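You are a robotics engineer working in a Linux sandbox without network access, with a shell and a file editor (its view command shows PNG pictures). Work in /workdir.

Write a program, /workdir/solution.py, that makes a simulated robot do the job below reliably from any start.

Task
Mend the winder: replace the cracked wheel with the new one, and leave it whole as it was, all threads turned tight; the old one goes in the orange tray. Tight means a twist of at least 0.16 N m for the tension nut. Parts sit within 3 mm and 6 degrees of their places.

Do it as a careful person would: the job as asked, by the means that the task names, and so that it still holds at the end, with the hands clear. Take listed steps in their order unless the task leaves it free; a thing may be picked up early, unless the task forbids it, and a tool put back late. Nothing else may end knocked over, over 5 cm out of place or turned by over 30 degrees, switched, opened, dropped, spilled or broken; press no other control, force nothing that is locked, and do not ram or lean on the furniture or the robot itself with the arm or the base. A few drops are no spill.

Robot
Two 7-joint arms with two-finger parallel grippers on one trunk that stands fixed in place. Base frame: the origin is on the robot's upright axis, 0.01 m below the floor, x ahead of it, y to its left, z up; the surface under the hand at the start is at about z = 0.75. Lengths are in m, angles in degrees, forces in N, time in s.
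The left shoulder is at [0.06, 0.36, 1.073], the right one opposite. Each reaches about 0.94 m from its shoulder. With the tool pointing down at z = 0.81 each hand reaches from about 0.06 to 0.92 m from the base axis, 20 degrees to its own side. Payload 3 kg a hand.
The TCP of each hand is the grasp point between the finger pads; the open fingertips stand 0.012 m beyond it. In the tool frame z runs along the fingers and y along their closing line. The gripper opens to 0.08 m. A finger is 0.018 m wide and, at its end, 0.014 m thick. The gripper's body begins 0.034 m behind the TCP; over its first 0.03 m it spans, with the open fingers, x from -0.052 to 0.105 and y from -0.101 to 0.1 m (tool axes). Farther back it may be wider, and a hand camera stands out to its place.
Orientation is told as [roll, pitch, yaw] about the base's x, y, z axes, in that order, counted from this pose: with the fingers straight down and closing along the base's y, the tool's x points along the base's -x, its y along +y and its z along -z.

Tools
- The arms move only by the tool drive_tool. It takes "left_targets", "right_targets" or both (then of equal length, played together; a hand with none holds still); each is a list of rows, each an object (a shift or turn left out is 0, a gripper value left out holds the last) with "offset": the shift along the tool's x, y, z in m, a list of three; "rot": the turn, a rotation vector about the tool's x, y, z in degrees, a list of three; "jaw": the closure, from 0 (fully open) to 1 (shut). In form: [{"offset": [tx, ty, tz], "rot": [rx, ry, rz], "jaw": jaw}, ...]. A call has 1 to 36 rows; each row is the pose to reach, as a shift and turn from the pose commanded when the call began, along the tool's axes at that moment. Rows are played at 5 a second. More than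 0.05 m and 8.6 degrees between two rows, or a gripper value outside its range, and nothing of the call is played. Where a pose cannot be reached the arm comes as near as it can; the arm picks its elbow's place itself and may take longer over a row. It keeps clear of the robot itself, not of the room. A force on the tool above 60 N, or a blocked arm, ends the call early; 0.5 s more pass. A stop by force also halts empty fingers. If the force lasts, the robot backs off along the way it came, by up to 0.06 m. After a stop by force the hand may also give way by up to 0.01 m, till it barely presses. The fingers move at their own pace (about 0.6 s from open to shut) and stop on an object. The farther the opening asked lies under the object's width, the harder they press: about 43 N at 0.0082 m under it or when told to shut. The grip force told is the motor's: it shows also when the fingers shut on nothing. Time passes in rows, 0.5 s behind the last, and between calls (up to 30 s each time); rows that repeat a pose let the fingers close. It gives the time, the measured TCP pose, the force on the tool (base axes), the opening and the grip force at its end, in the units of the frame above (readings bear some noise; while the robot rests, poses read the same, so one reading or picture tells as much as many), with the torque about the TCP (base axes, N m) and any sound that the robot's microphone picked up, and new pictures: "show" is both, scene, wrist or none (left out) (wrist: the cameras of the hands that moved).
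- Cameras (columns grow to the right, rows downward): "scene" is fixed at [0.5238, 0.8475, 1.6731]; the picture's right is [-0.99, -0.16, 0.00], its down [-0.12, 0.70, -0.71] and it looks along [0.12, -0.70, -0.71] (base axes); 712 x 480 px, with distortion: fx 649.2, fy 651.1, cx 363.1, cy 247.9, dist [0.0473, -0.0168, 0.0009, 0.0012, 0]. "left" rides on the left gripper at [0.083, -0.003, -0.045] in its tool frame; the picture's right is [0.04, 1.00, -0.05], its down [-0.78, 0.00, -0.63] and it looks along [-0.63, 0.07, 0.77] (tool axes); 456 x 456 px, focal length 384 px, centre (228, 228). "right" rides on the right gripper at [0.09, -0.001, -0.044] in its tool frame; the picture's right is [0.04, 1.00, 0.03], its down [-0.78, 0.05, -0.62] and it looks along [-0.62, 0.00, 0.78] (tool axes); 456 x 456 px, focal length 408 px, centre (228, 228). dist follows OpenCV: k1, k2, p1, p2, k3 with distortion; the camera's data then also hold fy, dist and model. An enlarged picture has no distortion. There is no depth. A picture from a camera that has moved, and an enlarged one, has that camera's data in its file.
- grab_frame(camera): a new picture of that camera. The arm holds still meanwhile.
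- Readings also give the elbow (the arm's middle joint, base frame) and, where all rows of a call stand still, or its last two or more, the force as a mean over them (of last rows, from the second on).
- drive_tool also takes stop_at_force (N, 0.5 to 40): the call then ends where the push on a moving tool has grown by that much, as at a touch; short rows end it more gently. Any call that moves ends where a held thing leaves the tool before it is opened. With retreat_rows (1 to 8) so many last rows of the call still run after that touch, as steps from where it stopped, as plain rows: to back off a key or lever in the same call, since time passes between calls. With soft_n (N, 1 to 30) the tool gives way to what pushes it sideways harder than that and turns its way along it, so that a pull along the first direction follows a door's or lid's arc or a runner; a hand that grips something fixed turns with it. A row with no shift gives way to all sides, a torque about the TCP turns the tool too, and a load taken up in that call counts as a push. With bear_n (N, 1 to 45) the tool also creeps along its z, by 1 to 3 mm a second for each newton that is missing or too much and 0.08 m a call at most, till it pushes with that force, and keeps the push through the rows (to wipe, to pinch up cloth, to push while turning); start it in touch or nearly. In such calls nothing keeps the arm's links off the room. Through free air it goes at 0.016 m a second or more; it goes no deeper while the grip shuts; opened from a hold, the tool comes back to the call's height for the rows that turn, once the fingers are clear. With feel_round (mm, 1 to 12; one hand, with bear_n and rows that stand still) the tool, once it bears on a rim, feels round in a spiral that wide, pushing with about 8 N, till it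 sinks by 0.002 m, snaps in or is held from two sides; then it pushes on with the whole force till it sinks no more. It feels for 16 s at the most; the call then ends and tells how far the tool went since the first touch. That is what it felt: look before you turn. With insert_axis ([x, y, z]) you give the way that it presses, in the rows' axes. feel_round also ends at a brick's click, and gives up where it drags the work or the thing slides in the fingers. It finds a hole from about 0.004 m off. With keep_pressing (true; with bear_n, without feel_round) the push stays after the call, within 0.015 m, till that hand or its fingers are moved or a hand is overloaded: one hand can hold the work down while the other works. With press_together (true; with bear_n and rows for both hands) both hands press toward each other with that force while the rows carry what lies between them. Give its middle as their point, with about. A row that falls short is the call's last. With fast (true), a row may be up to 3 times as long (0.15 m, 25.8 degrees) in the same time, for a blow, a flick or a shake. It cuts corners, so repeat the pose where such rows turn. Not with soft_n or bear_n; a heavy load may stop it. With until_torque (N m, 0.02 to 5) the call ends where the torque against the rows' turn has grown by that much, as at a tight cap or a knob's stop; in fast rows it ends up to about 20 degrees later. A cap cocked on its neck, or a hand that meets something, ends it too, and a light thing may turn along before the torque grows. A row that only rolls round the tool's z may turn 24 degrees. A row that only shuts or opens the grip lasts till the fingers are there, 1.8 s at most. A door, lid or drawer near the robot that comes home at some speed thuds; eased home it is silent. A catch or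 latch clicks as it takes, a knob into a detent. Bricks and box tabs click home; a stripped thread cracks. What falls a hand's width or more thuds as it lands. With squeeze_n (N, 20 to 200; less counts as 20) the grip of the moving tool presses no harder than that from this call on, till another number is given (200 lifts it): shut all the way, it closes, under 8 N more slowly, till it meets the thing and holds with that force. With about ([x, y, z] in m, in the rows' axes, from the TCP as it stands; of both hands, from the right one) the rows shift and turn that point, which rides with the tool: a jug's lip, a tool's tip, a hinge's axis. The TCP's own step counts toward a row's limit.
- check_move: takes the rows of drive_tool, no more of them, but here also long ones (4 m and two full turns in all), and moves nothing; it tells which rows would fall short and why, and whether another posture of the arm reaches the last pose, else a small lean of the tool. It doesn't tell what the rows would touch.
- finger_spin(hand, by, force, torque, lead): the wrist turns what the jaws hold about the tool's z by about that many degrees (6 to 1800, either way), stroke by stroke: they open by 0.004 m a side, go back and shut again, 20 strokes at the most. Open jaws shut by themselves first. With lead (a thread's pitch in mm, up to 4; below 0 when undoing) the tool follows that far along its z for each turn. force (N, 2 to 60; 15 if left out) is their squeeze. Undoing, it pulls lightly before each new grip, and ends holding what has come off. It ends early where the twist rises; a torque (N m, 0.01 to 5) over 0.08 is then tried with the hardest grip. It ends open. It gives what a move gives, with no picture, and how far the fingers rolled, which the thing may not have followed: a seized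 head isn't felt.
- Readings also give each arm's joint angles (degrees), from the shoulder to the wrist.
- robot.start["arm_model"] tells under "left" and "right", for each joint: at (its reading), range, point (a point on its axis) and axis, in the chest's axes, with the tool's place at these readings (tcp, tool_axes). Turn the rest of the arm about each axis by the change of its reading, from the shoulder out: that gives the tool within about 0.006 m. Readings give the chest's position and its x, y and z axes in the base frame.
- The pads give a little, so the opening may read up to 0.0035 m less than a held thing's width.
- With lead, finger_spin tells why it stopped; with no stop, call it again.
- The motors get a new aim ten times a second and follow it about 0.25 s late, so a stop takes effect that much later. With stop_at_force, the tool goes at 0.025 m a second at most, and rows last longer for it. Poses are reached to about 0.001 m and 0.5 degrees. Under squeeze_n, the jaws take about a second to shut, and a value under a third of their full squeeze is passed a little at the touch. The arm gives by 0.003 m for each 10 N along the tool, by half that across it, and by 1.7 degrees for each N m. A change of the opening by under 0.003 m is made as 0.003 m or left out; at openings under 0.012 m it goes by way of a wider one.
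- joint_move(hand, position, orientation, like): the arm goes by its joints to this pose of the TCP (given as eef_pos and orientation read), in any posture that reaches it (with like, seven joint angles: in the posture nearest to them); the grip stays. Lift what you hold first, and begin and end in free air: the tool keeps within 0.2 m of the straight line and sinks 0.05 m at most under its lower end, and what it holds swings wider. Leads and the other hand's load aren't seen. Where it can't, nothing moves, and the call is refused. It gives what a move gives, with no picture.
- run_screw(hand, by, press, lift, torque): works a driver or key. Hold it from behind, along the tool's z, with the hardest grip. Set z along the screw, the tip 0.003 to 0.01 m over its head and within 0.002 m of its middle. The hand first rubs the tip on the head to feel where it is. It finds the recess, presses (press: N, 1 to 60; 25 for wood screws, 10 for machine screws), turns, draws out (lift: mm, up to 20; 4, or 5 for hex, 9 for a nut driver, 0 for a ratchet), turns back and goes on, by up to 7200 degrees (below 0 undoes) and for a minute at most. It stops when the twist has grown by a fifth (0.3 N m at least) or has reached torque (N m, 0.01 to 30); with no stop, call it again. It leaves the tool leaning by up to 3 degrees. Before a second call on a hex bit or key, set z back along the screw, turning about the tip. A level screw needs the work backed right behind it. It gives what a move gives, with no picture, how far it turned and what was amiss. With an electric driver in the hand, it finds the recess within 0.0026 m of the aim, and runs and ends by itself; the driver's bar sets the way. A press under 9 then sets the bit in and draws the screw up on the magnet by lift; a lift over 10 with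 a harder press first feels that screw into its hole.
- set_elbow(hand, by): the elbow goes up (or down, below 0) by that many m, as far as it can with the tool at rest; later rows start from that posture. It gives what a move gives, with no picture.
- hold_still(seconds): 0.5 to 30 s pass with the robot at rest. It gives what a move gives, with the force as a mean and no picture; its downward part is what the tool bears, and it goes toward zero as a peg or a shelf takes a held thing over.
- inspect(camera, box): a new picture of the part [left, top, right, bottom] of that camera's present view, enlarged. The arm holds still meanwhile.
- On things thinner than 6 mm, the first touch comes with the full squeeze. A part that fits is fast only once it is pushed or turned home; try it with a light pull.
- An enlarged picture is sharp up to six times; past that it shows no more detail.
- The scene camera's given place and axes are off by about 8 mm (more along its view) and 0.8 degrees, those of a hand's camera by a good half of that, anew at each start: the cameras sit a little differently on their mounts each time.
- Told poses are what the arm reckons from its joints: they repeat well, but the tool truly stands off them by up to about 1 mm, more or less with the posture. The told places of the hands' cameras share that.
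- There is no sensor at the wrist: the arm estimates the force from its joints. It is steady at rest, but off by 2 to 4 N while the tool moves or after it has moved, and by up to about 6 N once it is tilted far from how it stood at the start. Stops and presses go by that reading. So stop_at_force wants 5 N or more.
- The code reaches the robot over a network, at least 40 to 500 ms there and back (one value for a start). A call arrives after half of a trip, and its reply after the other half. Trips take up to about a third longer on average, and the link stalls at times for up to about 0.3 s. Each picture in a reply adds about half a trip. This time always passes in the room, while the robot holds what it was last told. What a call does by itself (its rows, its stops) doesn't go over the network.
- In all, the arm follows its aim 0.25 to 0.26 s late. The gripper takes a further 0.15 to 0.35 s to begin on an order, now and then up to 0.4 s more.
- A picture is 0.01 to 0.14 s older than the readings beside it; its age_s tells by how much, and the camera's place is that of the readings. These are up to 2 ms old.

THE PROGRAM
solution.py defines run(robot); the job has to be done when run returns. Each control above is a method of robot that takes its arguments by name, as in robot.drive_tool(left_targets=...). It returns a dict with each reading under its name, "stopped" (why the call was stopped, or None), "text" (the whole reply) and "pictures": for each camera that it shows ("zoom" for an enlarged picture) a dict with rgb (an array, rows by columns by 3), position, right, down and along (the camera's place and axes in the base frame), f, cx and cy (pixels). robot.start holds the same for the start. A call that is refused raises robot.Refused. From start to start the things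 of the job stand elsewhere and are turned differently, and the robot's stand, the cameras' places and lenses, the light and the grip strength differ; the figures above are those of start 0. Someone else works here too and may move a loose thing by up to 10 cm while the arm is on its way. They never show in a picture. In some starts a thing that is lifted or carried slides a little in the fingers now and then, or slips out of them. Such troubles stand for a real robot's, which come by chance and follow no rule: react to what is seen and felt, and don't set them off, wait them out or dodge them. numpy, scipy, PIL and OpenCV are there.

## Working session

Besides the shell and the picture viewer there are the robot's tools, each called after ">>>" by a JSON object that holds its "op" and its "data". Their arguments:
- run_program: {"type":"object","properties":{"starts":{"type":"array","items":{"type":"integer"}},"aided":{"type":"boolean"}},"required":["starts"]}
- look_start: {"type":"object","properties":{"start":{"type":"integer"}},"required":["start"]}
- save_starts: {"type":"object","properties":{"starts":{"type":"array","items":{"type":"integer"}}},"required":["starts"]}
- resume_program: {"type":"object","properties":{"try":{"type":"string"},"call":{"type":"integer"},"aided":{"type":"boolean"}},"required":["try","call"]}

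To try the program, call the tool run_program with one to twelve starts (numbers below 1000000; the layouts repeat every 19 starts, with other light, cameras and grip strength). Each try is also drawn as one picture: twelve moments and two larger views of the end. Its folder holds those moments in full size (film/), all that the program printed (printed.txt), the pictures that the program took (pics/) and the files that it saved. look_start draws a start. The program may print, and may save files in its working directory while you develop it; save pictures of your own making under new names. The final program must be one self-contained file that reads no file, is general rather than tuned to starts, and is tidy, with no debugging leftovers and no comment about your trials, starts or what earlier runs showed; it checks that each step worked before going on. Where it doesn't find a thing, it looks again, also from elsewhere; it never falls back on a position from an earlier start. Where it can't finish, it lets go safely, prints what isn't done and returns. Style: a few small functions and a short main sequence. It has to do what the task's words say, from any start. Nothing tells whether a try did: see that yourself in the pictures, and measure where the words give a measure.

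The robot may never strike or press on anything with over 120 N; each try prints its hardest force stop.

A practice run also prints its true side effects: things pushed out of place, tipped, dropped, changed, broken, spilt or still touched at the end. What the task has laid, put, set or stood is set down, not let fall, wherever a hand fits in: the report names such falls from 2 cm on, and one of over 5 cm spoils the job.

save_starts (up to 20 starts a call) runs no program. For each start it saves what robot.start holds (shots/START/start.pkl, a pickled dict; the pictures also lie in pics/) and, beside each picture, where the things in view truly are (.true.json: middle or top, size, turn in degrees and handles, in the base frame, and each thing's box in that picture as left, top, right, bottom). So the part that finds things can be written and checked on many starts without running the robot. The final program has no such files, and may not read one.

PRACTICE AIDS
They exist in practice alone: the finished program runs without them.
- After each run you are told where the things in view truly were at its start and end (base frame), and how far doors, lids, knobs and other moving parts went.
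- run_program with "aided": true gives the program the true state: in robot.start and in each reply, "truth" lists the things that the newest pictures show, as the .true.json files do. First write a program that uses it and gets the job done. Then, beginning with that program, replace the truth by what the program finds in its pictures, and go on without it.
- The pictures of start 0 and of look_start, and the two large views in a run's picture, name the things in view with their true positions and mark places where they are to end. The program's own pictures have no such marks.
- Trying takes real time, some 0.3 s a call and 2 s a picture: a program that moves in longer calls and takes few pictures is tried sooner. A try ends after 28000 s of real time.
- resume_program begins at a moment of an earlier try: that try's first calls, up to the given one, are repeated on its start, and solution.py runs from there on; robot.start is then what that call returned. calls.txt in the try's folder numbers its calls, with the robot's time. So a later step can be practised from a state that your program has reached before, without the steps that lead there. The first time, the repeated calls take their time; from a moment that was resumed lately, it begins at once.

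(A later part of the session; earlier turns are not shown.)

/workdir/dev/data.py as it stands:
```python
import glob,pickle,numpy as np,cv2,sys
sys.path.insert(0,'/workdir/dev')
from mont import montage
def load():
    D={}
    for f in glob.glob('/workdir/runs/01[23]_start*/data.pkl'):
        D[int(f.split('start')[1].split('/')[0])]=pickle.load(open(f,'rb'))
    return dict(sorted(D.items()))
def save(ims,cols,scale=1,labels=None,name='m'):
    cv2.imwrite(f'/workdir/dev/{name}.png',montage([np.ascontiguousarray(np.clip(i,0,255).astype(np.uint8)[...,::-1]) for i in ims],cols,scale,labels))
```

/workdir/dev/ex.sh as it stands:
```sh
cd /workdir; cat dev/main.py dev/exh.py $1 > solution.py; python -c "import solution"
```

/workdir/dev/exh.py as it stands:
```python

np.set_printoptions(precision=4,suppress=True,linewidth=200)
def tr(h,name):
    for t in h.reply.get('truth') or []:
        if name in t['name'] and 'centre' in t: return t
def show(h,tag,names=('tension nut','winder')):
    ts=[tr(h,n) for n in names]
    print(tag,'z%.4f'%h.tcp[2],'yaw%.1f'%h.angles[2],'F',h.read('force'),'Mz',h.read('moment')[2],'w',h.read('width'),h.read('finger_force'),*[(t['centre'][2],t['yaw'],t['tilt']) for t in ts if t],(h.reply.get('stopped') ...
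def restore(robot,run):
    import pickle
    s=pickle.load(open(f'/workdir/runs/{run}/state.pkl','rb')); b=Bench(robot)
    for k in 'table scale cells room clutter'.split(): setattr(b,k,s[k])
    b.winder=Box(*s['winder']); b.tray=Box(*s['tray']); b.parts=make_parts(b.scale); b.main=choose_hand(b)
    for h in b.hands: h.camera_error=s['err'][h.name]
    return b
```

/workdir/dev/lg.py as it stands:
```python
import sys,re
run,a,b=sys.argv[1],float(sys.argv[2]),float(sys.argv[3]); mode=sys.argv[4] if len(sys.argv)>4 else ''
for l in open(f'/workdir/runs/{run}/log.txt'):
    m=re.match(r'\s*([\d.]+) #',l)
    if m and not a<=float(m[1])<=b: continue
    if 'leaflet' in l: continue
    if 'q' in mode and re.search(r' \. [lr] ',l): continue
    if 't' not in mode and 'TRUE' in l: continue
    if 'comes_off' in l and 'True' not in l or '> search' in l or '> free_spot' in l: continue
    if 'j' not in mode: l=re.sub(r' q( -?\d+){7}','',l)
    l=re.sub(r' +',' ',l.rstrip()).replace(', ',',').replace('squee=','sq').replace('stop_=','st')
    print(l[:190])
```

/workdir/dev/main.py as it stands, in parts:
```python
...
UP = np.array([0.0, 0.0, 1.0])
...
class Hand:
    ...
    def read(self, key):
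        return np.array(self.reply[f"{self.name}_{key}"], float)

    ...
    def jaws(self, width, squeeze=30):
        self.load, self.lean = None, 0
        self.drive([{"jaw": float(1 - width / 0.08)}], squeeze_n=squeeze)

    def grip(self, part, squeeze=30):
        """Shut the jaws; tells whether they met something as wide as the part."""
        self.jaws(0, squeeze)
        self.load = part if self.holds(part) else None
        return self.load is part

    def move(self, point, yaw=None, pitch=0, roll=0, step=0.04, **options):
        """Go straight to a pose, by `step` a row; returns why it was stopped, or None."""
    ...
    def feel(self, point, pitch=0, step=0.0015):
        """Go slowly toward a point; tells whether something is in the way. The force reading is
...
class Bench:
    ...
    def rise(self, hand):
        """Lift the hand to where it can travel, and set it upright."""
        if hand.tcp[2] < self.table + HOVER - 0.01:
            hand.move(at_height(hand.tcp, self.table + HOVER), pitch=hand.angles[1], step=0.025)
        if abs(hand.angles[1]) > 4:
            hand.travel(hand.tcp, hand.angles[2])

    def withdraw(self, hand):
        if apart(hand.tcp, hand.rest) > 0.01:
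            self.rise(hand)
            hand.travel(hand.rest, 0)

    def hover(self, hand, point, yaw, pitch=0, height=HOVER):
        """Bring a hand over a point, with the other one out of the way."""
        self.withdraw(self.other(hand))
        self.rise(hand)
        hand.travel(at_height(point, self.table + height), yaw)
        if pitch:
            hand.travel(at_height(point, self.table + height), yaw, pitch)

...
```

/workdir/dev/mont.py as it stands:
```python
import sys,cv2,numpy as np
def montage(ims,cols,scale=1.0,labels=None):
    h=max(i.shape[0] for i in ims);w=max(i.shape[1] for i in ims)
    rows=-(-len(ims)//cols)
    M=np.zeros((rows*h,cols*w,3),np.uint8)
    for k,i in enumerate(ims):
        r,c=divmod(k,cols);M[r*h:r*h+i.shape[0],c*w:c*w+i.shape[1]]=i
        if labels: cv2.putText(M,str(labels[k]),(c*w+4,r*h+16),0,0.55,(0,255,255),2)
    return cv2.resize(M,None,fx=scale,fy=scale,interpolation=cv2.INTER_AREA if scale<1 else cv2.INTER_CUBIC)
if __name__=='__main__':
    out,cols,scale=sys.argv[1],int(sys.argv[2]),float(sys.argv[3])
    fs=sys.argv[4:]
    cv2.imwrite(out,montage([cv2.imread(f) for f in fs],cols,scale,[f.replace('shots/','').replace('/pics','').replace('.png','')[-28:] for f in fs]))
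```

View /workdir/dev/m.png

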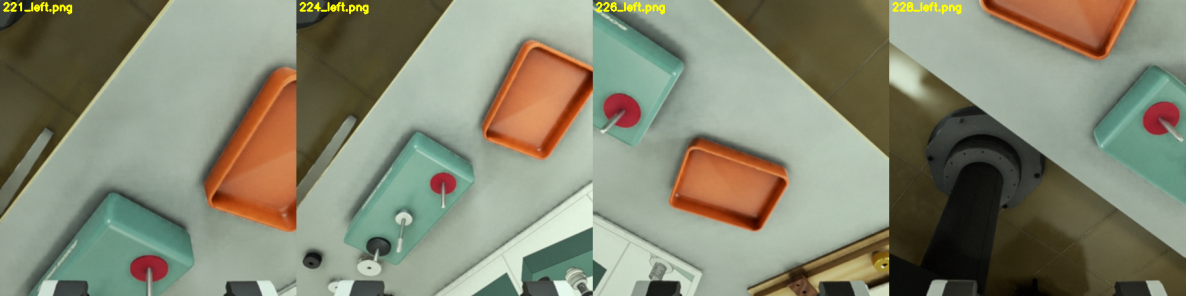

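```bash
cd /workdir && cat > dev/e6.py <<'E'
def run(robot):
    b=restore(robot,'031_start104'); h=b.hands[1]; l=b.hands[0]
    def sh(tag):
        T={}
        for c in ('scene','right'): T.update({t['name']:t for t in robot.grab_frame(camera=c)['truth']})
        print(tag,h.tcp,h.read('width'),[(T[n]['centre'],T[n]['yaw'],T[n]['tilt']) for n in ('cracked wheel',) if n in T])
    sh('start'); b.rise(h); sh('rise'); b.withdraw(h); sh('withdrawn'); b.hover(l,(0.548,0.162),-52.3); sh('left came')
E
sh dev/ex.sh dev/e6.py; python dev/lg.py 031_start104 340 360 | cut -c1-150
```

```text
340.5 #189 . l 13 0.5483 0.1620 h0.2197 [-0.1,0.1,37.6] F [-1.1,-0.5,1.1] Mz 0.03 w 0.049 0.0
346.2 #191 . l 24 0.5483 0.1621 h0.2198 [-0.1,0.1,-142.2] F [0.1,-0.3,0.0] Mz 0.03 w 0.049 0.1
349.3 #193 . l 11 0.5480 0.1622 h0.2606 [-0.1,0.0,143.2] F [-0.7,-0.5,-0.5] Mz 0.12 w 0.049 0.1
355.9 #195 . l 29 0.3853 0.4005 h0.3193 [-0.2,0.2,-0.3] F [-0.3,-0.9,-0.5] Mz 0.07 w 0.049 0.1 heard: thud,thud
358.2 #197 . l 7 0.3852 0.1992 h0.3195 [0.1,-0.1,0.0] F [-1.1,0.3,-0.9] Mz 0.0 w 0.049 0.1
```

>>> {"op": "resume_program", "data": {"try": "031_start104", "call": 181, "aided": true}}

```text
start 104: the program ran to its end; ended at 333 s after 11 calls; force stops 0; side effects: winder wheel old is still touched; picture: runs/032_start104/film.png
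truly, at the start (base frame, m): bobbin winder middle [0.603, 0.007, 0.787], turned -91.0 degrees; new wheel middle [0.634, -0.146, 0.744], turned -168.0 degrees; pressure disc middle [0.603, 0.007, 0.805], turned -91.0 degrees; tension nut middle [0.603, 0.007, 0.834], turned -91.0 degrees; cracked wheel middle [0.603, 0.007, 0.794], turned -91.0 degrees; orange tray top [0.639, 0.21, 0.742], turned -74.0 degrees; orange tray middle [0.639, 0.21, 0.75], turned -74.0 degrees; binding strip middle [0.713, 0.398, 0.759], turned -107.0 degrees; leaflet middle [0.879, 0.054, 0.875], turned -93.0 degrees; card rest middle [0.676, 0.454, 0.746], turned -107.0 degrees; cream cotton swatch middle [0.63, 0.514, 0.756], turned -107.0 degrees
truly, at the end (base frame, m): bobbin winder middle [0.603, 0.007, 0.787], turned -87.0 degrees; new wheel middle [0.634, -0.146, 0.744], turned -168.0 degrees; pressure disc middle [0.62, -0.23, 0.742], turned -72.0 degrees; tension spring middle [0.708, -0.206, 0.747], turned -72.0 degrees; tension nut middle [0.556, -0.189, 0.745], turned 88.0 degrees; cracked wheel middle [0.382, -0.484, 1.107], turned -85.0 degrees; orange tray top [0.639, 0.21, 0.742], turned -74.0 degrees; orange tray middle [0.639, 0.21, 0.75], turned -74.0 degrees; binding nut middle [0.604, 0.432, 0.762], turned -107.0 degrees; binding strip middle [0.713, 0.398, 0.759], turned -107.0 degrees; leaflet middle [0.879, 0.054, 0.875], turned -93.0 degrees; card rest middle [0.676, 0.454, 0.746], turned -107.0 degrees; cream cotton swatch middle [0.63, 0.514, 0.756], turned -107.0 degrees; purple lining swatch middle [0.771, 0.47, 0.756], turned -107.0 degrees
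start [0.5481 0.1624 0.7568] 0.0451 [([0.544, 0.161, 0.745], -143.0, 1)]
rise [0.5472 0.1615 0.8824] 0.0451 [([0.543, 0.16, 0.87], -143.0, 1)]
withdrawn [ 0.3833 -0.48    1.1181] 0.0451 [([0.382, -0.484, 1.107], -85.0, 1)]
left came [ 0.3833 -0.48    1.1181] 0.0451 [([0.382, -0.484, 1.107], -85.0, 1)]
```

```bash
cd /workdir && ls runs/032_start104/pics | grep png; python - <<'E'
import sys; sys.path.insert(0,'dev')
from pv import *
from data import save
P=sorted(glob.glob('/workdir/runs/032_start104/pics/*right.png'))[-4:-1]
save([np.array(Image.open(p).convert('RGB'))[256:,50:410] for p in P],3,1.2,[os.path.basename(p) for p in P])
E
```

```text
218_scene.png
219_right.png
221_scene.png
222_right.png
224_scene.png
225_right.png
227_scene.png
228_right.png
```

View /workdir/dev/m.png

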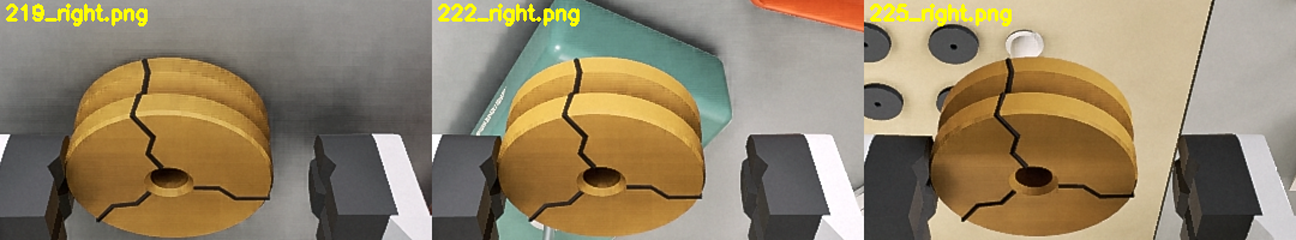

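```bash
cd /workdir && cat > dev/e6.py <<'E'
def run(robot):
    b=restore(robot,'031_start104'); h=b.hands[1]; w=b.parts.old_wheel
    def sh(tag):
        T={t['name']:t for t in robot.grab_frame(camera='right')['truth']}; t=T.get('cracked wheel')
        print(tag,h.tcp,h.read('width'),h.read('force')[2],t and (t['centre'],t['tilt']))
        return t and t['centre'][2]>0.7465
    z=h.tcp
    def stuck(tag):
        h.move(z+0.005*UP); s=sh(tag); h.feel(z); return s
    stuck('first')
    h.feel(z-0.004*UP); sh('pressed')
    if stuck('after press'):
        h.grip(w); h.jaws(2*w.radius+0.008); sh('regripped'); stuck('after regrip')
    for k in range(5):
        h.move(z); h.grip(w); h.move(z+0.01*UP); h.feel(z-0.01*UP); h.jaws(2*w.radius+0.008); stuck('again %d'%k)
E
sh dev/ex.sh dev/e6.py
```

```text
(no output)
```

>>> {"op": "resume_program", "data": {"try": "031_start104", "call": 181, "aided": true}}

```text
start 104: the program ran to its end; ended at 392 s after 60 calls; force stops 0; side effects: the hand isn't clear of winder wheel old; picture: runs/033_start104/film.png
truly, at the start (base frame, m): bobbin winder middle [0.603, 0.007, 0.787], turned -91.0 degrees; new wheel middle [0.634, -0.146, 0.744], turned -168.0 degrees; pressure disc middle [0.603, 0.007, 0.805], turned -91.0 degrees; tension nut middle [0.603, 0.007, 0.834], turned -91.0 degrees; cracked wheel middle [0.603, 0.007, 0.794], turned -91.0 degrees; orange tray top [0.639, 0.21, 0.742], turned -74.0 degrees; orange tray middle [0.639, 0.21, 0.75], turned -74.0 degrees; binding strip middle [0.713, 0.398, 0.759], turned -107.0 degrees; leaflet middle [0.879, 0.054, 0.875], turned -93.0 degrees; card rest middle [0.676, 0.454, 0.746], turned -107.0 degrees; cream cotton swatch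 middle [0.63, 0.514, 0.756], turned -107.0 degrees
truly, at the end (base frame, m): bobbin winder middle [0.603, 0.007, 0.787], turned -87.0 degrees; new wheel middle [0.634, -0.146, 0.744], turned -168.0 degrees; pressure disc middle [0.62, -0.23, 0.742], turned -72.0 degrees; tension spring middle [0.708, -0.206, 0.747], turned -72.0 degrees; tension nut middle [0.556, -0.189, 0.745], turned 88.0 degrees; cracked wheel middle [0.548, 0.163, 0.744], turned -142.0 degrees; orange tray top [0.639, 0.21, 0.742], turned -74.0 degrees; orange tray middle [0.639, 0.21, 0.75], turned -74.0 degrees; binding nut middle [0.604, 0.432, 0.762], turned -107.0 degrees; binding strip middle [0.713, 0.398, 0.759], turned -107.0 degrees; card rest middle [0.676, 0.454, 0.746], turned -107.0 degrees; leaflet middle [0.879, 0.054, 0.875], turned -93.0 degrees; cream cotton swatch middle [0.63, 0.514, 0.756], turned -107.0 degrees; purple lining swatch middle [0.771, 0.47, 0.756], turned -107.0 degrees
first [0.5478 0.1619 0.7619] 0.0451 -0.6 ([0.544, 0.161, 0.75], 1)
pressed [0.5482 0.1623 0.757 ] 0.0451 0.1 ([0.544, 0.161, 0.745], 1)
after press [0.5481 0.1621 0.7614] 0.0451 -0.3 ([0.544, 0.161, 0.749], 1)
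regripped [0.5483 0.163  0.757 ] 0.0451 0.6 ([0.547, 0.164, 0.744], 0)
after regrip [0.5482 0.162  0.762 ] 0.0451 -1.1 ([0.547, 0.164, 0.744], 0)
again 0 [0.5477 0.1624 0.7619] 0.0451 -0.6 ([0.55, 0.165, 0.75], 1)
again 1 [0.5487 0.1617 0.7623] 0.0459 0.2 ([0.548, 0.164, 0.744], 0)
again 2 [0.5475 0.162  0.7615] 0.0451 -0.2 ([0.548, 0.163, 0.744], 0)
again 3 [0.5483 0.1621 0.7619] 0.0451 0.9 ([0.547, 0.164, 0.744], 0)
again 4 [0.5477 0.1623 0.7613] 0.0459 -0.2 ([0.548, 0.163, 0.744], 0)
```

```bash
cd /workdir && wc -l dev/main.py && sed -n 1,560p dev/main.py
```

```text
1075 dev/main.py
"""Mend the bobbin winder: swap its cracked wheel for the new one.

The nut, spring and disc come off the spindle and wait on free table, the cracked wheel goes
into the tray, and the stack is rebuilt on the new wheel. Things are found with the hand
cameras; heights and seats are checked by touch. Lengths are in m and angles in degrees.
"""
from collections import namedtuple
from dataclasses import dataclass

import cv2
import numpy as np
from scipy import ndimage
from scipy.optimize import least_squares
from scipy.signal import fftconvolve
from scipy.spatial.transform import Rotation

UP = np.array([0.0, 0.0, 1.0])
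ROUGH_TABLE = 0.745     # only serves the first pictures, until the table is touched
FINGERTIP = 0.0123      # beyond the TCP
GIVE = 0.0003           # of the arm, for each newton along the tool
HOVER = 0.145           # the TCP travels this high over the table
AMPLE = 0.015           # clearance or spare reach beyond which more is no better
LEAN_BACK, LEAN_AHEAD = 45, -15     # the hand's pitch; beyond these it meets the table
PITCHES = (0, LEAN_AHEAD, 15, 25, 35)
RIGHTING = ((0, 0), (45, 0), (90, 0), (0, LEAN_BACK), (0, LEAN_AHEAD))   # turns and pitches
RESTING_POSTURE = [0, -40, 0, 147, 0, 72, 0]
STROKE = 270            # of the wrist on the nut
PRESS = 15              # N on the nut, which keeps the winder from turning along
TIGHT = 0.16            # N m
TORQUE_NOISE = 0.24     # N m; a single reading is off by less than this

# The winder at nominal size; heights count from the table.
DECK, SPINDLE_TIP = 0.045, 0.100
FELT_RADIUS, PLATE_RADIUS, FELT_TO_PLATE = 0.0162, 0.0175, 0.1386
SPINDLE_OFFSET = (-0.0059, -0.0012)     # from midway between these two, across and along
TRAY_FLOOR, TRAY_RIM = 0.004, 0.025
THREAD = 0.001

Circle = namedtuple("Circle", "place radius score colour plain")
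Box = namedtuple("Box", "place yaw size")
Grip = namedtuple("Grip", "margin yaw pitch")
Parts = namedtuple("Parts", "nut spring disc old_wheel new_wheel")


@dataclass
class Part:
    name: str
    colour: str
    radius: float
    height: float
    seat: float                 # of its underside on the spindle
    hold: float                 # of the TCP over its underside
    place: np.ndarray = None    # middle of its underside; None on the spindle
    tumbled: bool = False       # the spring may be lying on its side
    inverted: bool = False      # the nut lies upside down


def make_parts(scale):
    """The parts at the winder's measured size."""
    rows = [("tension nut", "dark", 0.014, 0.015, 0.090, 0.013),
            ("tension spring", "dark", 0.00825, 0.018, 0.072, 0.015),
            ("pressure disc", "light", 0.016, 0.008, 0.064, 0.012),
            ("cracked wheel", "yellow", 0.019, 0.013, 0.051, 0.0185),
            ("new wheel", "light", 0.019, 0.013, 0.051, 0.0185)]
    return Parts(*(Part(name, colour, radius * scale, height * scale, seat * scale,
                        max(hold * scale, FINGERTIP + 0.0015))
                   for name, colour, radius, height, seat, hold in rows))


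class Failed(Exception):
    """A step that could not be done."""


class Slipped(Exception):
    """The part in the hand is gone."""


# ---------------------------------------------------------------- geometry

def heading(yaw):
    angle = np.radians(yaw)
    return np.stack([np.cos(angle), np.sin(angle), 0 * angle], -1)


def level_axes(yaw):
    return heading([yaw, yaw + 90])


def bearing(vector):
    return np.degrees(np.arctan2(vector[1], vector[0]))


def at_height(point, z):
    return np.array([point[0], point[1], z])


def apart(a, b):
    """Level distance between points."""
    return np.linalg.norm((a - b)[..., :2], axis=-1)


def grid(xs, ys, z):
    return np.stack(np.meshgrid(xs, ys, [z], indexing="ij"), -1)[:, :, 0]


def outside(box, points):
    """Level distance of points from a box's outline, negative within it."""
    local = (points - box.place) @ level_axes(box.yaw).T
    return (abs(local) - box.size / 2).max(-1)


def tool_axes(angles):
    """The tool's axes as columns, for [roll, pitch, yaw]."""
    return Rotation.from_euler("xyz", angles, degrees=True).as_matrix() * [-1, 1, -1]


# ---------------------------------------------------------------- seeing

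class View:
    """A hand camera's picture, and where it was taken from."""

    def __init__(self, picture, tool, camera_error):
        self.rgb = np.float32(picture["rgb"])
        self.eye = np.array(picture["position"]) + tool @ camera_error
        self.off_fingers = tool @ [1, 0, 1.2]
        self.axes = np.array([picture["right"], picture["down"], picture["along"]])
        self.focal, self.middle = picture["f"], np.array([picture["cx"], picture["cy"]]) - 0.5

    def colours(self, points):
        """The colours at a 2-D array of points, and which of them are in the picture."""
        local = (points - self.eye) @ self.axes.T
        pixels = np.float32(self.middle + self.focal * local[..., :2] / local[..., 2:].clip(0.01))
        seen = ((pixels >= 0) & (pixels <= len(self.rgb) - 1)).all(-1)
        seen &= (points - self.eye) @ self.off_fingers > 0
        return cv2.remap(self.rgb, pixels, None, cv2.INTER_LINEAR, None, cv2.BORDER_REPLICATE), seen

    def rings(self, middle, radii, angles=range(0, 360, 5)):
        """The colours along level arcs round a point, one row for each radius."""
        return self.colours(middle + np.multiply.outer(radii, heading(angles)))[0]

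    def plan(self, z):
        """The level z as seen from straight above: points, their spacing, colours, in view."""
        drop = self.eye[2] - z
        steps = np.linspace(-1, 1, 400) * (0.07 + 0.65 * drop)
        points = self.eye - self.axes[2] * drop / self.axes[2, 2] + grid(steps, steps, 0)
        return (points, steps[1] - steps[0], *self.colours(points))


def edges(rgb):
    """Squared gradients as complex numbers, so that both senses of an edge count alike."""
    dx, dy = (ndimage.gaussian_filter(np.sqrt(rgb), (1, 1, 0), order)
              for order in ((1, 0, 0), (0, 1, 0)))
    return ((dx + 1j * dy) ** 2).mean(-1)


def measure_circle(view, place, radius, score, wall):
    """Fit a roughly known circle to its rim and tell how its face looks. With a wall of some
    height under it, the wall's foot serves as the rim on the camera's side."""
    rays, radii = heading(np.arange(0, 360, 5)), radius + np.linspace(-0.0025, 0.0025, 49)
    hubs = place - np.outer(rays @ (view.eye - place) > radius, wall * UP)
    rim = np.sqrt(view.colours(hubs[:, None] + rays[:, None] * radii[:, None])[0])
    step = np.linalg.norm(ndimage.gaussian_filter1d(rim, 4, axis=1, order=1), axis=2)
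    dx, dy, radius = least_squares(lambda x: ((rays + UP) @ x - radii[step.argmax(1)]) / 0.0002,
                                   [0, 0, radius], loss="cauchy", x_scale=0.001).x
    place = place + [dx, dy, 0]
    rings = view.rings(place, radius * np.array([0.45, 0.6, 0.75, 1.5]))
    red, green, blue = np.median(rings[:3], (0, 1))
    colour = ("red" if red > 1.7 * green else "yellow" if red > 1.5 * blue + 15 else
              "dark" if green < 0.8 * np.percentile(rings[3].max(-1), 75) else "light")
    return Circle(place, radius, score, colour, np.mean(abs(rings[:3, :, 1] - green) < 0.1 * green))


def find_circles(view, z, radius, slack, wall=0):
    """Level circles at height z, within the share `slack` of that radius."""
    points, cell, rgb, seen = view.plan(z)
    field = edges(rgb)
    field *= seen / (abs(field) + 0.005)
    half = int(1.3 * radius / cell) + 1
    offsets = np.arange(-half, half + 1)[:, None] + 1j * np.arange(-half, half + 1)
    radii, scores = radius * np.arange(1 - slack, 1.01 + slack, 0.03), []
    for ring in np.exp(-(abs(offsets) - radii[:, None, None] / cell) ** 2):
        kernel = ring * np.exp(-2j * np.angle(offsets)) / ring.sum()
        scores.append(fftconvolve(field, kernel, "same").real)
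    best, which = np.max(scores, 0), np.argmax(scores, 0)
    peaks = (best == ndimage.maximum_filter(best, half)) & (best > 0.55)
    return [measure_circle(view, *peak, wall)
            for peak in zip(points[peaks], radii[which[peaks]], best[peaks])]


def find_patches(mask, seen, cell, least, most):
    """The connected patches of a plan's mask that have such an area and are wholly in view."""
    labels, _ = ndimage.label(mask & seen)
    areas = np.bincount(labels.ravel()) * cell ** 2
    patches = [labels == k for k in np.flatnonzero((areas > least) & (areas < most)) if k]
    return [patch for patch in patches if seen[ndimage.binary_dilation(patch)].all()]


def find_winder(view, table, scale=1.03, slack=0.17):
    """The winder, known by the red felt and the black plate on either side of its spindle."""
    circles = find_circles(view, table + DECK * scale, 0.0168 * scale, slack + 0.04)
    found = []
    for felt in (c for c in circles if c.colour == "red"):
        for plate in (c for c in circles if c.colour == "dark"):
            size = apart(felt.place, plate.place) / FELT_TO_PLATE
            sizes = np.array([felt.radius / FELT_RADIUS, plate.radius / PLATE_RADIUS])
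            if abs(size / scale - 1) < slack and np.allclose(sizes, size, rtol=0.08):
                yaw = bearing(felt.place - plate.place) - 90
                axis = (felt.place + plate.place) / 2 + SPINDLE_OFFSET @ level_axes(yaw) * size
                found.append(Box(axis, yaw, size * np.array([0.09, 0.19])))
    return found


def find_tray(view, table):
    """The tray: an orange rectangle about as large as a palm."""
    points, cell, rgb, seen = view.plan(table + TRAY_RIM / 2)
    orange = (rgb[..., 0] > 1.5 * rgb[..., 1]) & (rgb[..., 0] > 0.4 * np.median(rgb[seen]))
    found = []
    for patch in find_patches(orange, seen, cell, 0.002, 0.025):
        outline = cv2.convexHull(np.float32(points[patch][:, :2]))
        middle, size, yaw = cv2.minAreaRect(outline)
        if 0.075 < min(size) and max(size) < 0.17 and cv2.contourArea(outline) > 0.85 * np.prod(size):
            place = at_height(middle, table + TRAY_FLOOR)
            slant = level_axes(yaw) @ (place - view.eye) / (view.eye[2] - table)
            found.append(Box(place, yaw, size - TRAY_RIM * abs(slant)))
    return found


def coil_axis(view, middle):
    """The bearing of a lying spring's axis, along which its coils show as the clearest stripes."""
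    yaws, steps = np.arange(0, 180, 5), np.linspace(-0.006, 0.006, 49)
    window = grid(steps, 0.6 * steps, 0)[..., :2]
    profiles = [view.colours(middle + window @ level_axes(yaw))[0] for yaw in yaws]
    stripes = ndimage.gaussian_filter1d(np.sqrt(profiles).mean((2, 3)), 2, order=2)
    return yaws[stripes.std(1).argmax()]


def find_spring(view, part, support):
    """The spring: a dark patch of its size."""
    points, cell, rgb, seen = view.plan(support + part.height / 2)
    grey = rgb.max(-1)
    dark = grey < 0.55 * ndimage.grey_closing(grey, int(0.045 / cell))
    dark = ndimage.binary_fill_holes(ndimage.grey_closing(dark, int(0.003 / cell) + 1))
    found = []
    for patch in find_patches(dark, seen, cell, 0.00012, 0.0007):
        middle, size, _ = cv2.minAreaRect(np.float32(points[patch][:, :2]))
        around = ndimage.binary_dilation(patch, iterations=int(0.008 / cell)) & ~patch
        if (1.6 * part.radius < min(size) < 2.8 * part.radius and max(size) < 5 * part.radius
                and patch.sum() * cell ** 2 > 0.6 * np.prod(size)
                and np.percentile(grey[patch], 30) < 0.45 * np.median(grey[around])):
            axis = coil_axis(view, at_height(middle, support + part.radius))
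            found.append(Box(at_height(middle, support + part.height), axis, size))
    return found


def find_nut(view, nut, support):
    """The nut: an even, dark face round a black hole, which tells its middle best."""
    steps, found = np.linspace(-0.009, 0.009, 73), []
    for circle in find_circles(view, support + nut.height, nut.radius, 0.06, nut.height):
        points = circle.place + grid(steps, steps, 0)
        grey = ndimage.gaussian_filter(view.colours(points)[0].mean(-1), 2)
        black = ndimage.binary_opening(grey < 0.4 * np.median(grey), iterations=8)
        if circle.colour == "dark" and 0.8 < circle.radius / nut.radius < 1.1 and black.any():
            middle = points[black].mean(0)
            rings = view.rings(middle, nut.radius * np.array([0.1, 0.42, 0.78]))
            hole, inner, outer = np.median(rings.max(-1), 1)
            if hole < 0.25 * inner and outer < 1.4 * inner and circle.score > 0.68:
                found.append(circle._replace(place=middle))
    return found


def find_part(view, part, support):
    """The part's top, supposing that it rests at the height `support`."""
    if part.colour == "dark":
        return (find_nut if part.name == "tension nut" else find_spring)(view, part, support)
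    return [c for c in find_circles(view, support + part.height, part.radius, 0.06)
            if c.score > 0.68 and abs(c.radius / part.radius - 1) < 0.085
            and c.colour == part.colour and (c.colour != "light" or c.plain > 0.8)]


def still_there(view, part):
    """Whether the part's dark middle is in its place; this shows even in the hand's shadow."""
    top = part.place + UP * part.height
    grey = view.rings(top, [0.001, 0.002, 0.004, 0.007, 2 * part.radius]).max(-1)
    return np.percentile(grey[:-1], 10) < 0.65 * np.percentile(grey[-1], 75)


def hub_is_up(view, nut, top):
    """Whether the nut lies upside down: the wall of its hub then shows as a dark arc."""
    near_side = bearing(view.eye - top) + np.arange(-50, 51, 5)
    grey = view.rings(top, nut.radius * np.linspace(0.4, 0.85, 19), near_side).mean((1, 2))
    return any(grey[k] < 0.8 * min(grey[:k].max(), grey[k:].max()) for k in range(1, len(grey)))


def stays_behind(low, high, point):
    """Whether what lies round the point kept its place while the camera rose between two views."""
    carried = high.eye + (point - low.eye) @ low.axes.T @ high.axes
    radii = np.linspace(0.002, 0.022, 21)
    if_left, if_carried = (np.std(high.rings(place, radii) - low.rings(point, radii))
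                           for place in (point, carried))
    return carried[2] > point[2] + 0.002 and if_left < if_carried


def nut_is_down(view, nut, top):
    """Whether the dark nut ends at the far edge of this top; sitting higher, it would hide more."""
    far_side = bearing(top - view.eye) + np.arange(-30, 31, 5)
    rings = view.rings(top, [nut.radius - 0.004, nut.radius + 0.0015], far_side)
    within, beyond = np.median(rings.max(-1), 1)
    return beyond > 1.4 * within


# ---------------------------------------------------------------- the hands

class Hand:
    """One arm with its gripper and camera."""

    def __init__(self, robot, name):
        self.robot, self.name, self.reply = robot, name, robot.start
        self.side = 1 if name == "left" else -1
        self.shoulder = np.array([0.06, 0.36 * self.side, 1.073])
        self.rest = np.array([0.385, 0.48 * self.side, 1.12])
        self.camera_error = np.zeros(3)     # in tool axes
        self.load, self.lean = None, 0      # what is held, and at which pitch it was gripped

    def read(self, key):
        return np.array(self.reply[f"{self.name}_{key}"], float)

    @property
    def tcp(self):
        return self.read("eef_pos")

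    @property
    def angles(self):
        """Roll, pitch and yaw, the yaw counted on through the wrist's whole travel."""
        roll, pitch, yaw = self.read("orientation")
        wrist = bearing(self.tcp - self.shoulder) + self.side * self.read("joint angles")[6]
        return np.array([roll, pitch, yaw + 360 * round((wrist - yaw) / 360)])

    @property
    def turn(self):
        return self.angles[2] - self.middle_yaw(self.tcp)

    def middle_yaw(self, point):
        """The yaw at this point from which the wrist can turn 150 degrees either way."""
        return bearing(point - self.shoulder) - 45 * self.side

    def spare_reach(self, point, along=-UP):
        """How much farther the arm could stretch, with the fingers pointing this way."""
        arm = point - self.shoulder
        radial = np.linalg.norm(np.cross(arm, along), axis=-1)
        return 0.71 - np.hypot(np.sum(arm * along, -1) - 0.207, radial - 0.088)

    def holds(self, part):
        widths = [2 * part.radius, part.height] if part.tumbled else [2 * part.radius]
        return self.read("finger_force") > 5 and min(abs(self.read("width") - widths)) < 0.004

    def drive(self, rows, **options):
        """Play rows; returns why they were stopped, or None."""
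        self.reply = self.robot.drive_tool(**{f"{self.name}_targets": rows}, **options)
        stopped = self.reply["stopped"]
        if self.load and ("left the tool" in (stopped or "") or not self.holds(self.load)):
            self.load = None
            raise Slipped
        return "out of reach" if "out of reach" in self.reply["text"] else stopped

    def jaws(self, width, squeeze=30):
        self.load, self.lean = None, 0
        self.drive([{"jaw": float(1 - width / 0.08)}], squeeze_n=squeeze)

    def grip(self, part, squeeze=30):
        """Shut the jaws; tells whether they met something as wide as the part."""
        self.jaws(0, squeeze)
        self.load = part if self.holds(part) else None
        return self.load is part

    def move(self, point, yaw=None, pitch=0, roll=0, step=0.04, **options):
        """Go straight to a pose, by `step` a row; returns why it was stopped, or None."""
        start, axes = self.angles, tool_axes(self.angles)
        turn = np.array([roll, pitch, start[2] if yaw is None else yaw]) - start
        shift = (point - self.tcp) @ axes
        count = int(max(np.linalg.norm(shift) / step, np.linalg.norm(turn) / 8)) + 1
        rows = [{"offset": (shift * share).tolist(),
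                 "rot": Rotation.from_matrix(axes.T @ tool_axes(start + turn * share))
                                .as_rotvec(degrees=True).tolist()}
                for share in np.minimum(np.arange(1, count + 2) / count, 1)]
        stopped = self.drive(rows[:36], **options)
        if stopped or count <= 36:
            return stopped
        return self.move(point, yaw, pitch, roll, step, **options)

    def feel(self, point, pitch=0, step=0.0015):
        """Go slowly toward a point; tells whether something is in the way. The force reading is
        noisy, so a touch only counts when it comes twice at the same place."""
        touch = np.inf
        for _ in range(5):
            if not self.move(point, pitch=pitch, step=step, stop_at_force=6):
                return False
            if np.linalg.norm(self.tcp - touch) < 0.001:
                break
            touch = self.tcp
        return True

    def travel(self, point, yaw, pitch=0):
        """Move through free air, as near to the point as the arm reaches. An arm that has wound
        itself up goes by way of its resting posture."""
        spare = self.spare_reach(point, tool_axes([0, pitch, yaw])[:, 2])
        point = point + heading(bearing(point - self.shoulder)) * min(spare + 0.003, 0)
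        middle = self.middle_yaw(point)
        yaw = middle + np.clip((yaw - middle + 180) % 360 - 180, -150, 150)
        stopped = self.move(point, yaw, pitch)
        if "at its end" in self.reply["text"]:
            self.reply = self.robot.joint_move(hand=self.name, position=self.rest.tolist(),
                                               orientation=[0, 0, 0], like=RESTING_POSTURE)
            stopped = self.move(point, yaw, pitch)
        if stopped and (np.linalg.norm(self.tcp - point) > 0.02 or abs(self.angles[2] - yaw) > 5):
            raise Failed(f"the {self.name} arm is held up: {stopped}")

    def twist(self, turn, step=23, **options):
        """Roll the wrist to this turn from its middle; a falling turn screws down."""
        angle = self.turn - turn
        rows = [{"rot": [0, 0, float(roll)]}
                for roll in np.linspace(0, angle, int(abs(angle) / step) + 2)[1:]]
        stopped = self.drive(rows[:36], **options)
        return stopped if stopped or len(rows) <= 36 else self.twist(turn, step, **options)

    def press(self):
        """Bear down on what is held; the push lasts until the hand moves or opens."""
        self.drive([{}] * 3, bear_n=PRESS)

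    def look(self):
        picture = self.robot.grab_frame(camera=self.name)["pictures"][self.name]
        return View(picture, tool_axes(self.angles), self.camera_error)


def hand_clearance(obstacles, tcp, axes, opening):
    """How far fingers, body and camera keep from the obstacles, for each set of tool axes."""
    near = obstacles[apart(obstacles, tcp) < 0.22] - tcp
    x, y, z = np.moveaxis(near @ axes, -1, 0)
    blocks = [(-0.010, 0.010, opening / 2 + 0.017, FINGERTIP),
              (-0.045, 0.035, 0.101, -0.034),
              (0, 0.110, 0.025, -0.030)]
    gaps = [np.max([x0 - x, x - x1, abs(y) - half_width, z - front], 0)
            for x0, x1, half_width, front in blocks]
    return np.min(gaps, (0, 2), initial=1)


def best_grip(hand, part, place, obstacles, poses=((0, 0),), axis=None):
    """The yaw at this place with the most room and reach for all the poses (turn, pitch).
    A lying part is best taken along its axis."""
    tcp, above = place + UP * part.hold, obstacles[obstacles[:, 2] > place[2] + 0.002]
    middle = hand.middle_yaw(place)
    if axis is None:
        yaws = middle + np.arange(-150, 151 - max(poses)[0], 15)
        dislike = 1e-5 * abs(yaws - bearing(place - hand.shoulder))
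    else:
        yaws = middle + np.arange((axis - middle) % 15 - 150, 151, 15)
        dislike = 0.01 * (abs(np.sin(np.radians(yaws - axis))) > 0.1)
    margins = np.full(len(yaws), AMPLE)
    for turn, pitch in poses:
        axes = tool_axes([(0, pitch, yaw + turn) for yaw in yaws])
        margins = np.min([margins, hand.spare_reach(tcp, axes[:, :, 2]),
                          hand_clearance(above, tcp, axes, 2 * part.radius + 0.012)], 0)
    best = np.argmax(margins - dislike)
    return Grip(margins[best], yaws[best], poses[0][1])


# ---------------------------------------------------------------- the bench

class Bench:
    """What is known of the table and the things on it, and the ways to look at them."""

    def __init__(self, robot):
        self.hands = [Hand(robot, "left"), Hand(robot, "right")]
        self.table, self.scale = ROUGH_TABLE, 1.0
        self.main = self.winder = self.tray = None
        self.parts = []
        self.cells = self.room = self.clutter = None

    def other(self, hand):
        return self.hands[hand is self.hands[0]]

    def rise(self, hand):
        """Lift the hand to where it can travel, and set it upright."""
        if hand.tcp[2] < self.table + HOVER - 0.01:
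            hand.move(at_height(hand.tcp, self.table + HOVER), pitch=hand.angles[1], step=0.025)
        if abs(hand.angles[1]) > 4:
            hand.travel(hand.tcp, hand.angles[2])

    def withdraw(self, hand):
        if apart(hand.tcp, hand.rest) > 0.01:
            self.rise(hand)
            hand.travel(hand.rest, 0)

    def hover(self, hand, point, yaw, pitch=0, height=HOVER):
        """Bring a hand over a point, with the other one out of the way."""
        self.withdraw(self.other(hand))
        self.rise(hand)
        hand.travel(at_height(point, self.table + height), yaw)
        if pitch:
            hand.travel(at_height(point, self.table + height), yaw, pitch)

    def survey(self, height=0.375, hands=None):
        """Views of all the table within reach."""
        for hand in hands or self.hands:
            for x, ys in ((0.385, (0.4, 0.2, 0.0)), (0.58, (0.0, 0.2, 0.4))):
                for y in ys:
                    self.hover(hand, (x, y * hand.side), 0, height=height)
                    yield hand.look()

    def views_of(self, hand, point):
        """The present view, then views from round the point, then of the whole table."""
        yield hand.look()
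        yaw = hand.angles[2]
        for turn, height in ((0, 0.26), (90, 0.22), (-90, 0.22), (180, 0.26)):
            self.hover(hand, point, yaw + turn, height=height)
            yield hand.look()
        yield from self.survey(0.32, [hand, self.other(hand)])

    def search(self, hand, name, find, point):
        """What `find` sees nearest to the point where the thing was last."""
        for view in self.views_of(hand, point):
            found = find(view)
            if found:
                return min(found, key=lambda thing: apart(thing.place, point))
        raise Failed(f"the {name} is not to be seen within reach")

    def see_part(self, view, part):
        """Sightings of a loose part on the table, in the tray or on the winder's deck."""
        found = []
        for level in (0, TRAY_FLOOR, DECK * self.scale):
            found += [c for c in find_part(view, part, self.table + level) if self.level_at(c.place) == level]
        return found

    def level_at(self, point):
        if outside(self.winder, point) < 0:
            return DECK * self.scale
        return TRAY_FLOOR if outside(self.tray, point) < 0 else 0

    def spindle_yaw(self):
        """The hand works along the winder, with its camera on the robot's side."""
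        return (self.winder.yaw + 90) % 180 - 90

    def spindle(self, height):
        return at_height(self.winder.place, self.table + height)

    def sight_winder(self):
        """Look at the winder until it is where it was last seen."""
        for _ in range(6):
            last, yaw = self.winder.place, self.spindle_yaw()
            self.hover(self.main, last - 0.03 * heading(yaw), yaw, height=0.205)
            self.winder = self.search(self.main, "winder",
                                      lambda view: find_winder(view, self.table, self.scale, 0.05), last)
            if apart(self.winder.place, last) < 0.002:
                return
        raise Failed("the winder does not stand still")

    def sight_tray(self, hand):
        """Look at the tray until it is where it was last seen."""
        for _ in range(6):
            last = self.tray.place
            yaw = bearing(last - hand.shoulder)
```

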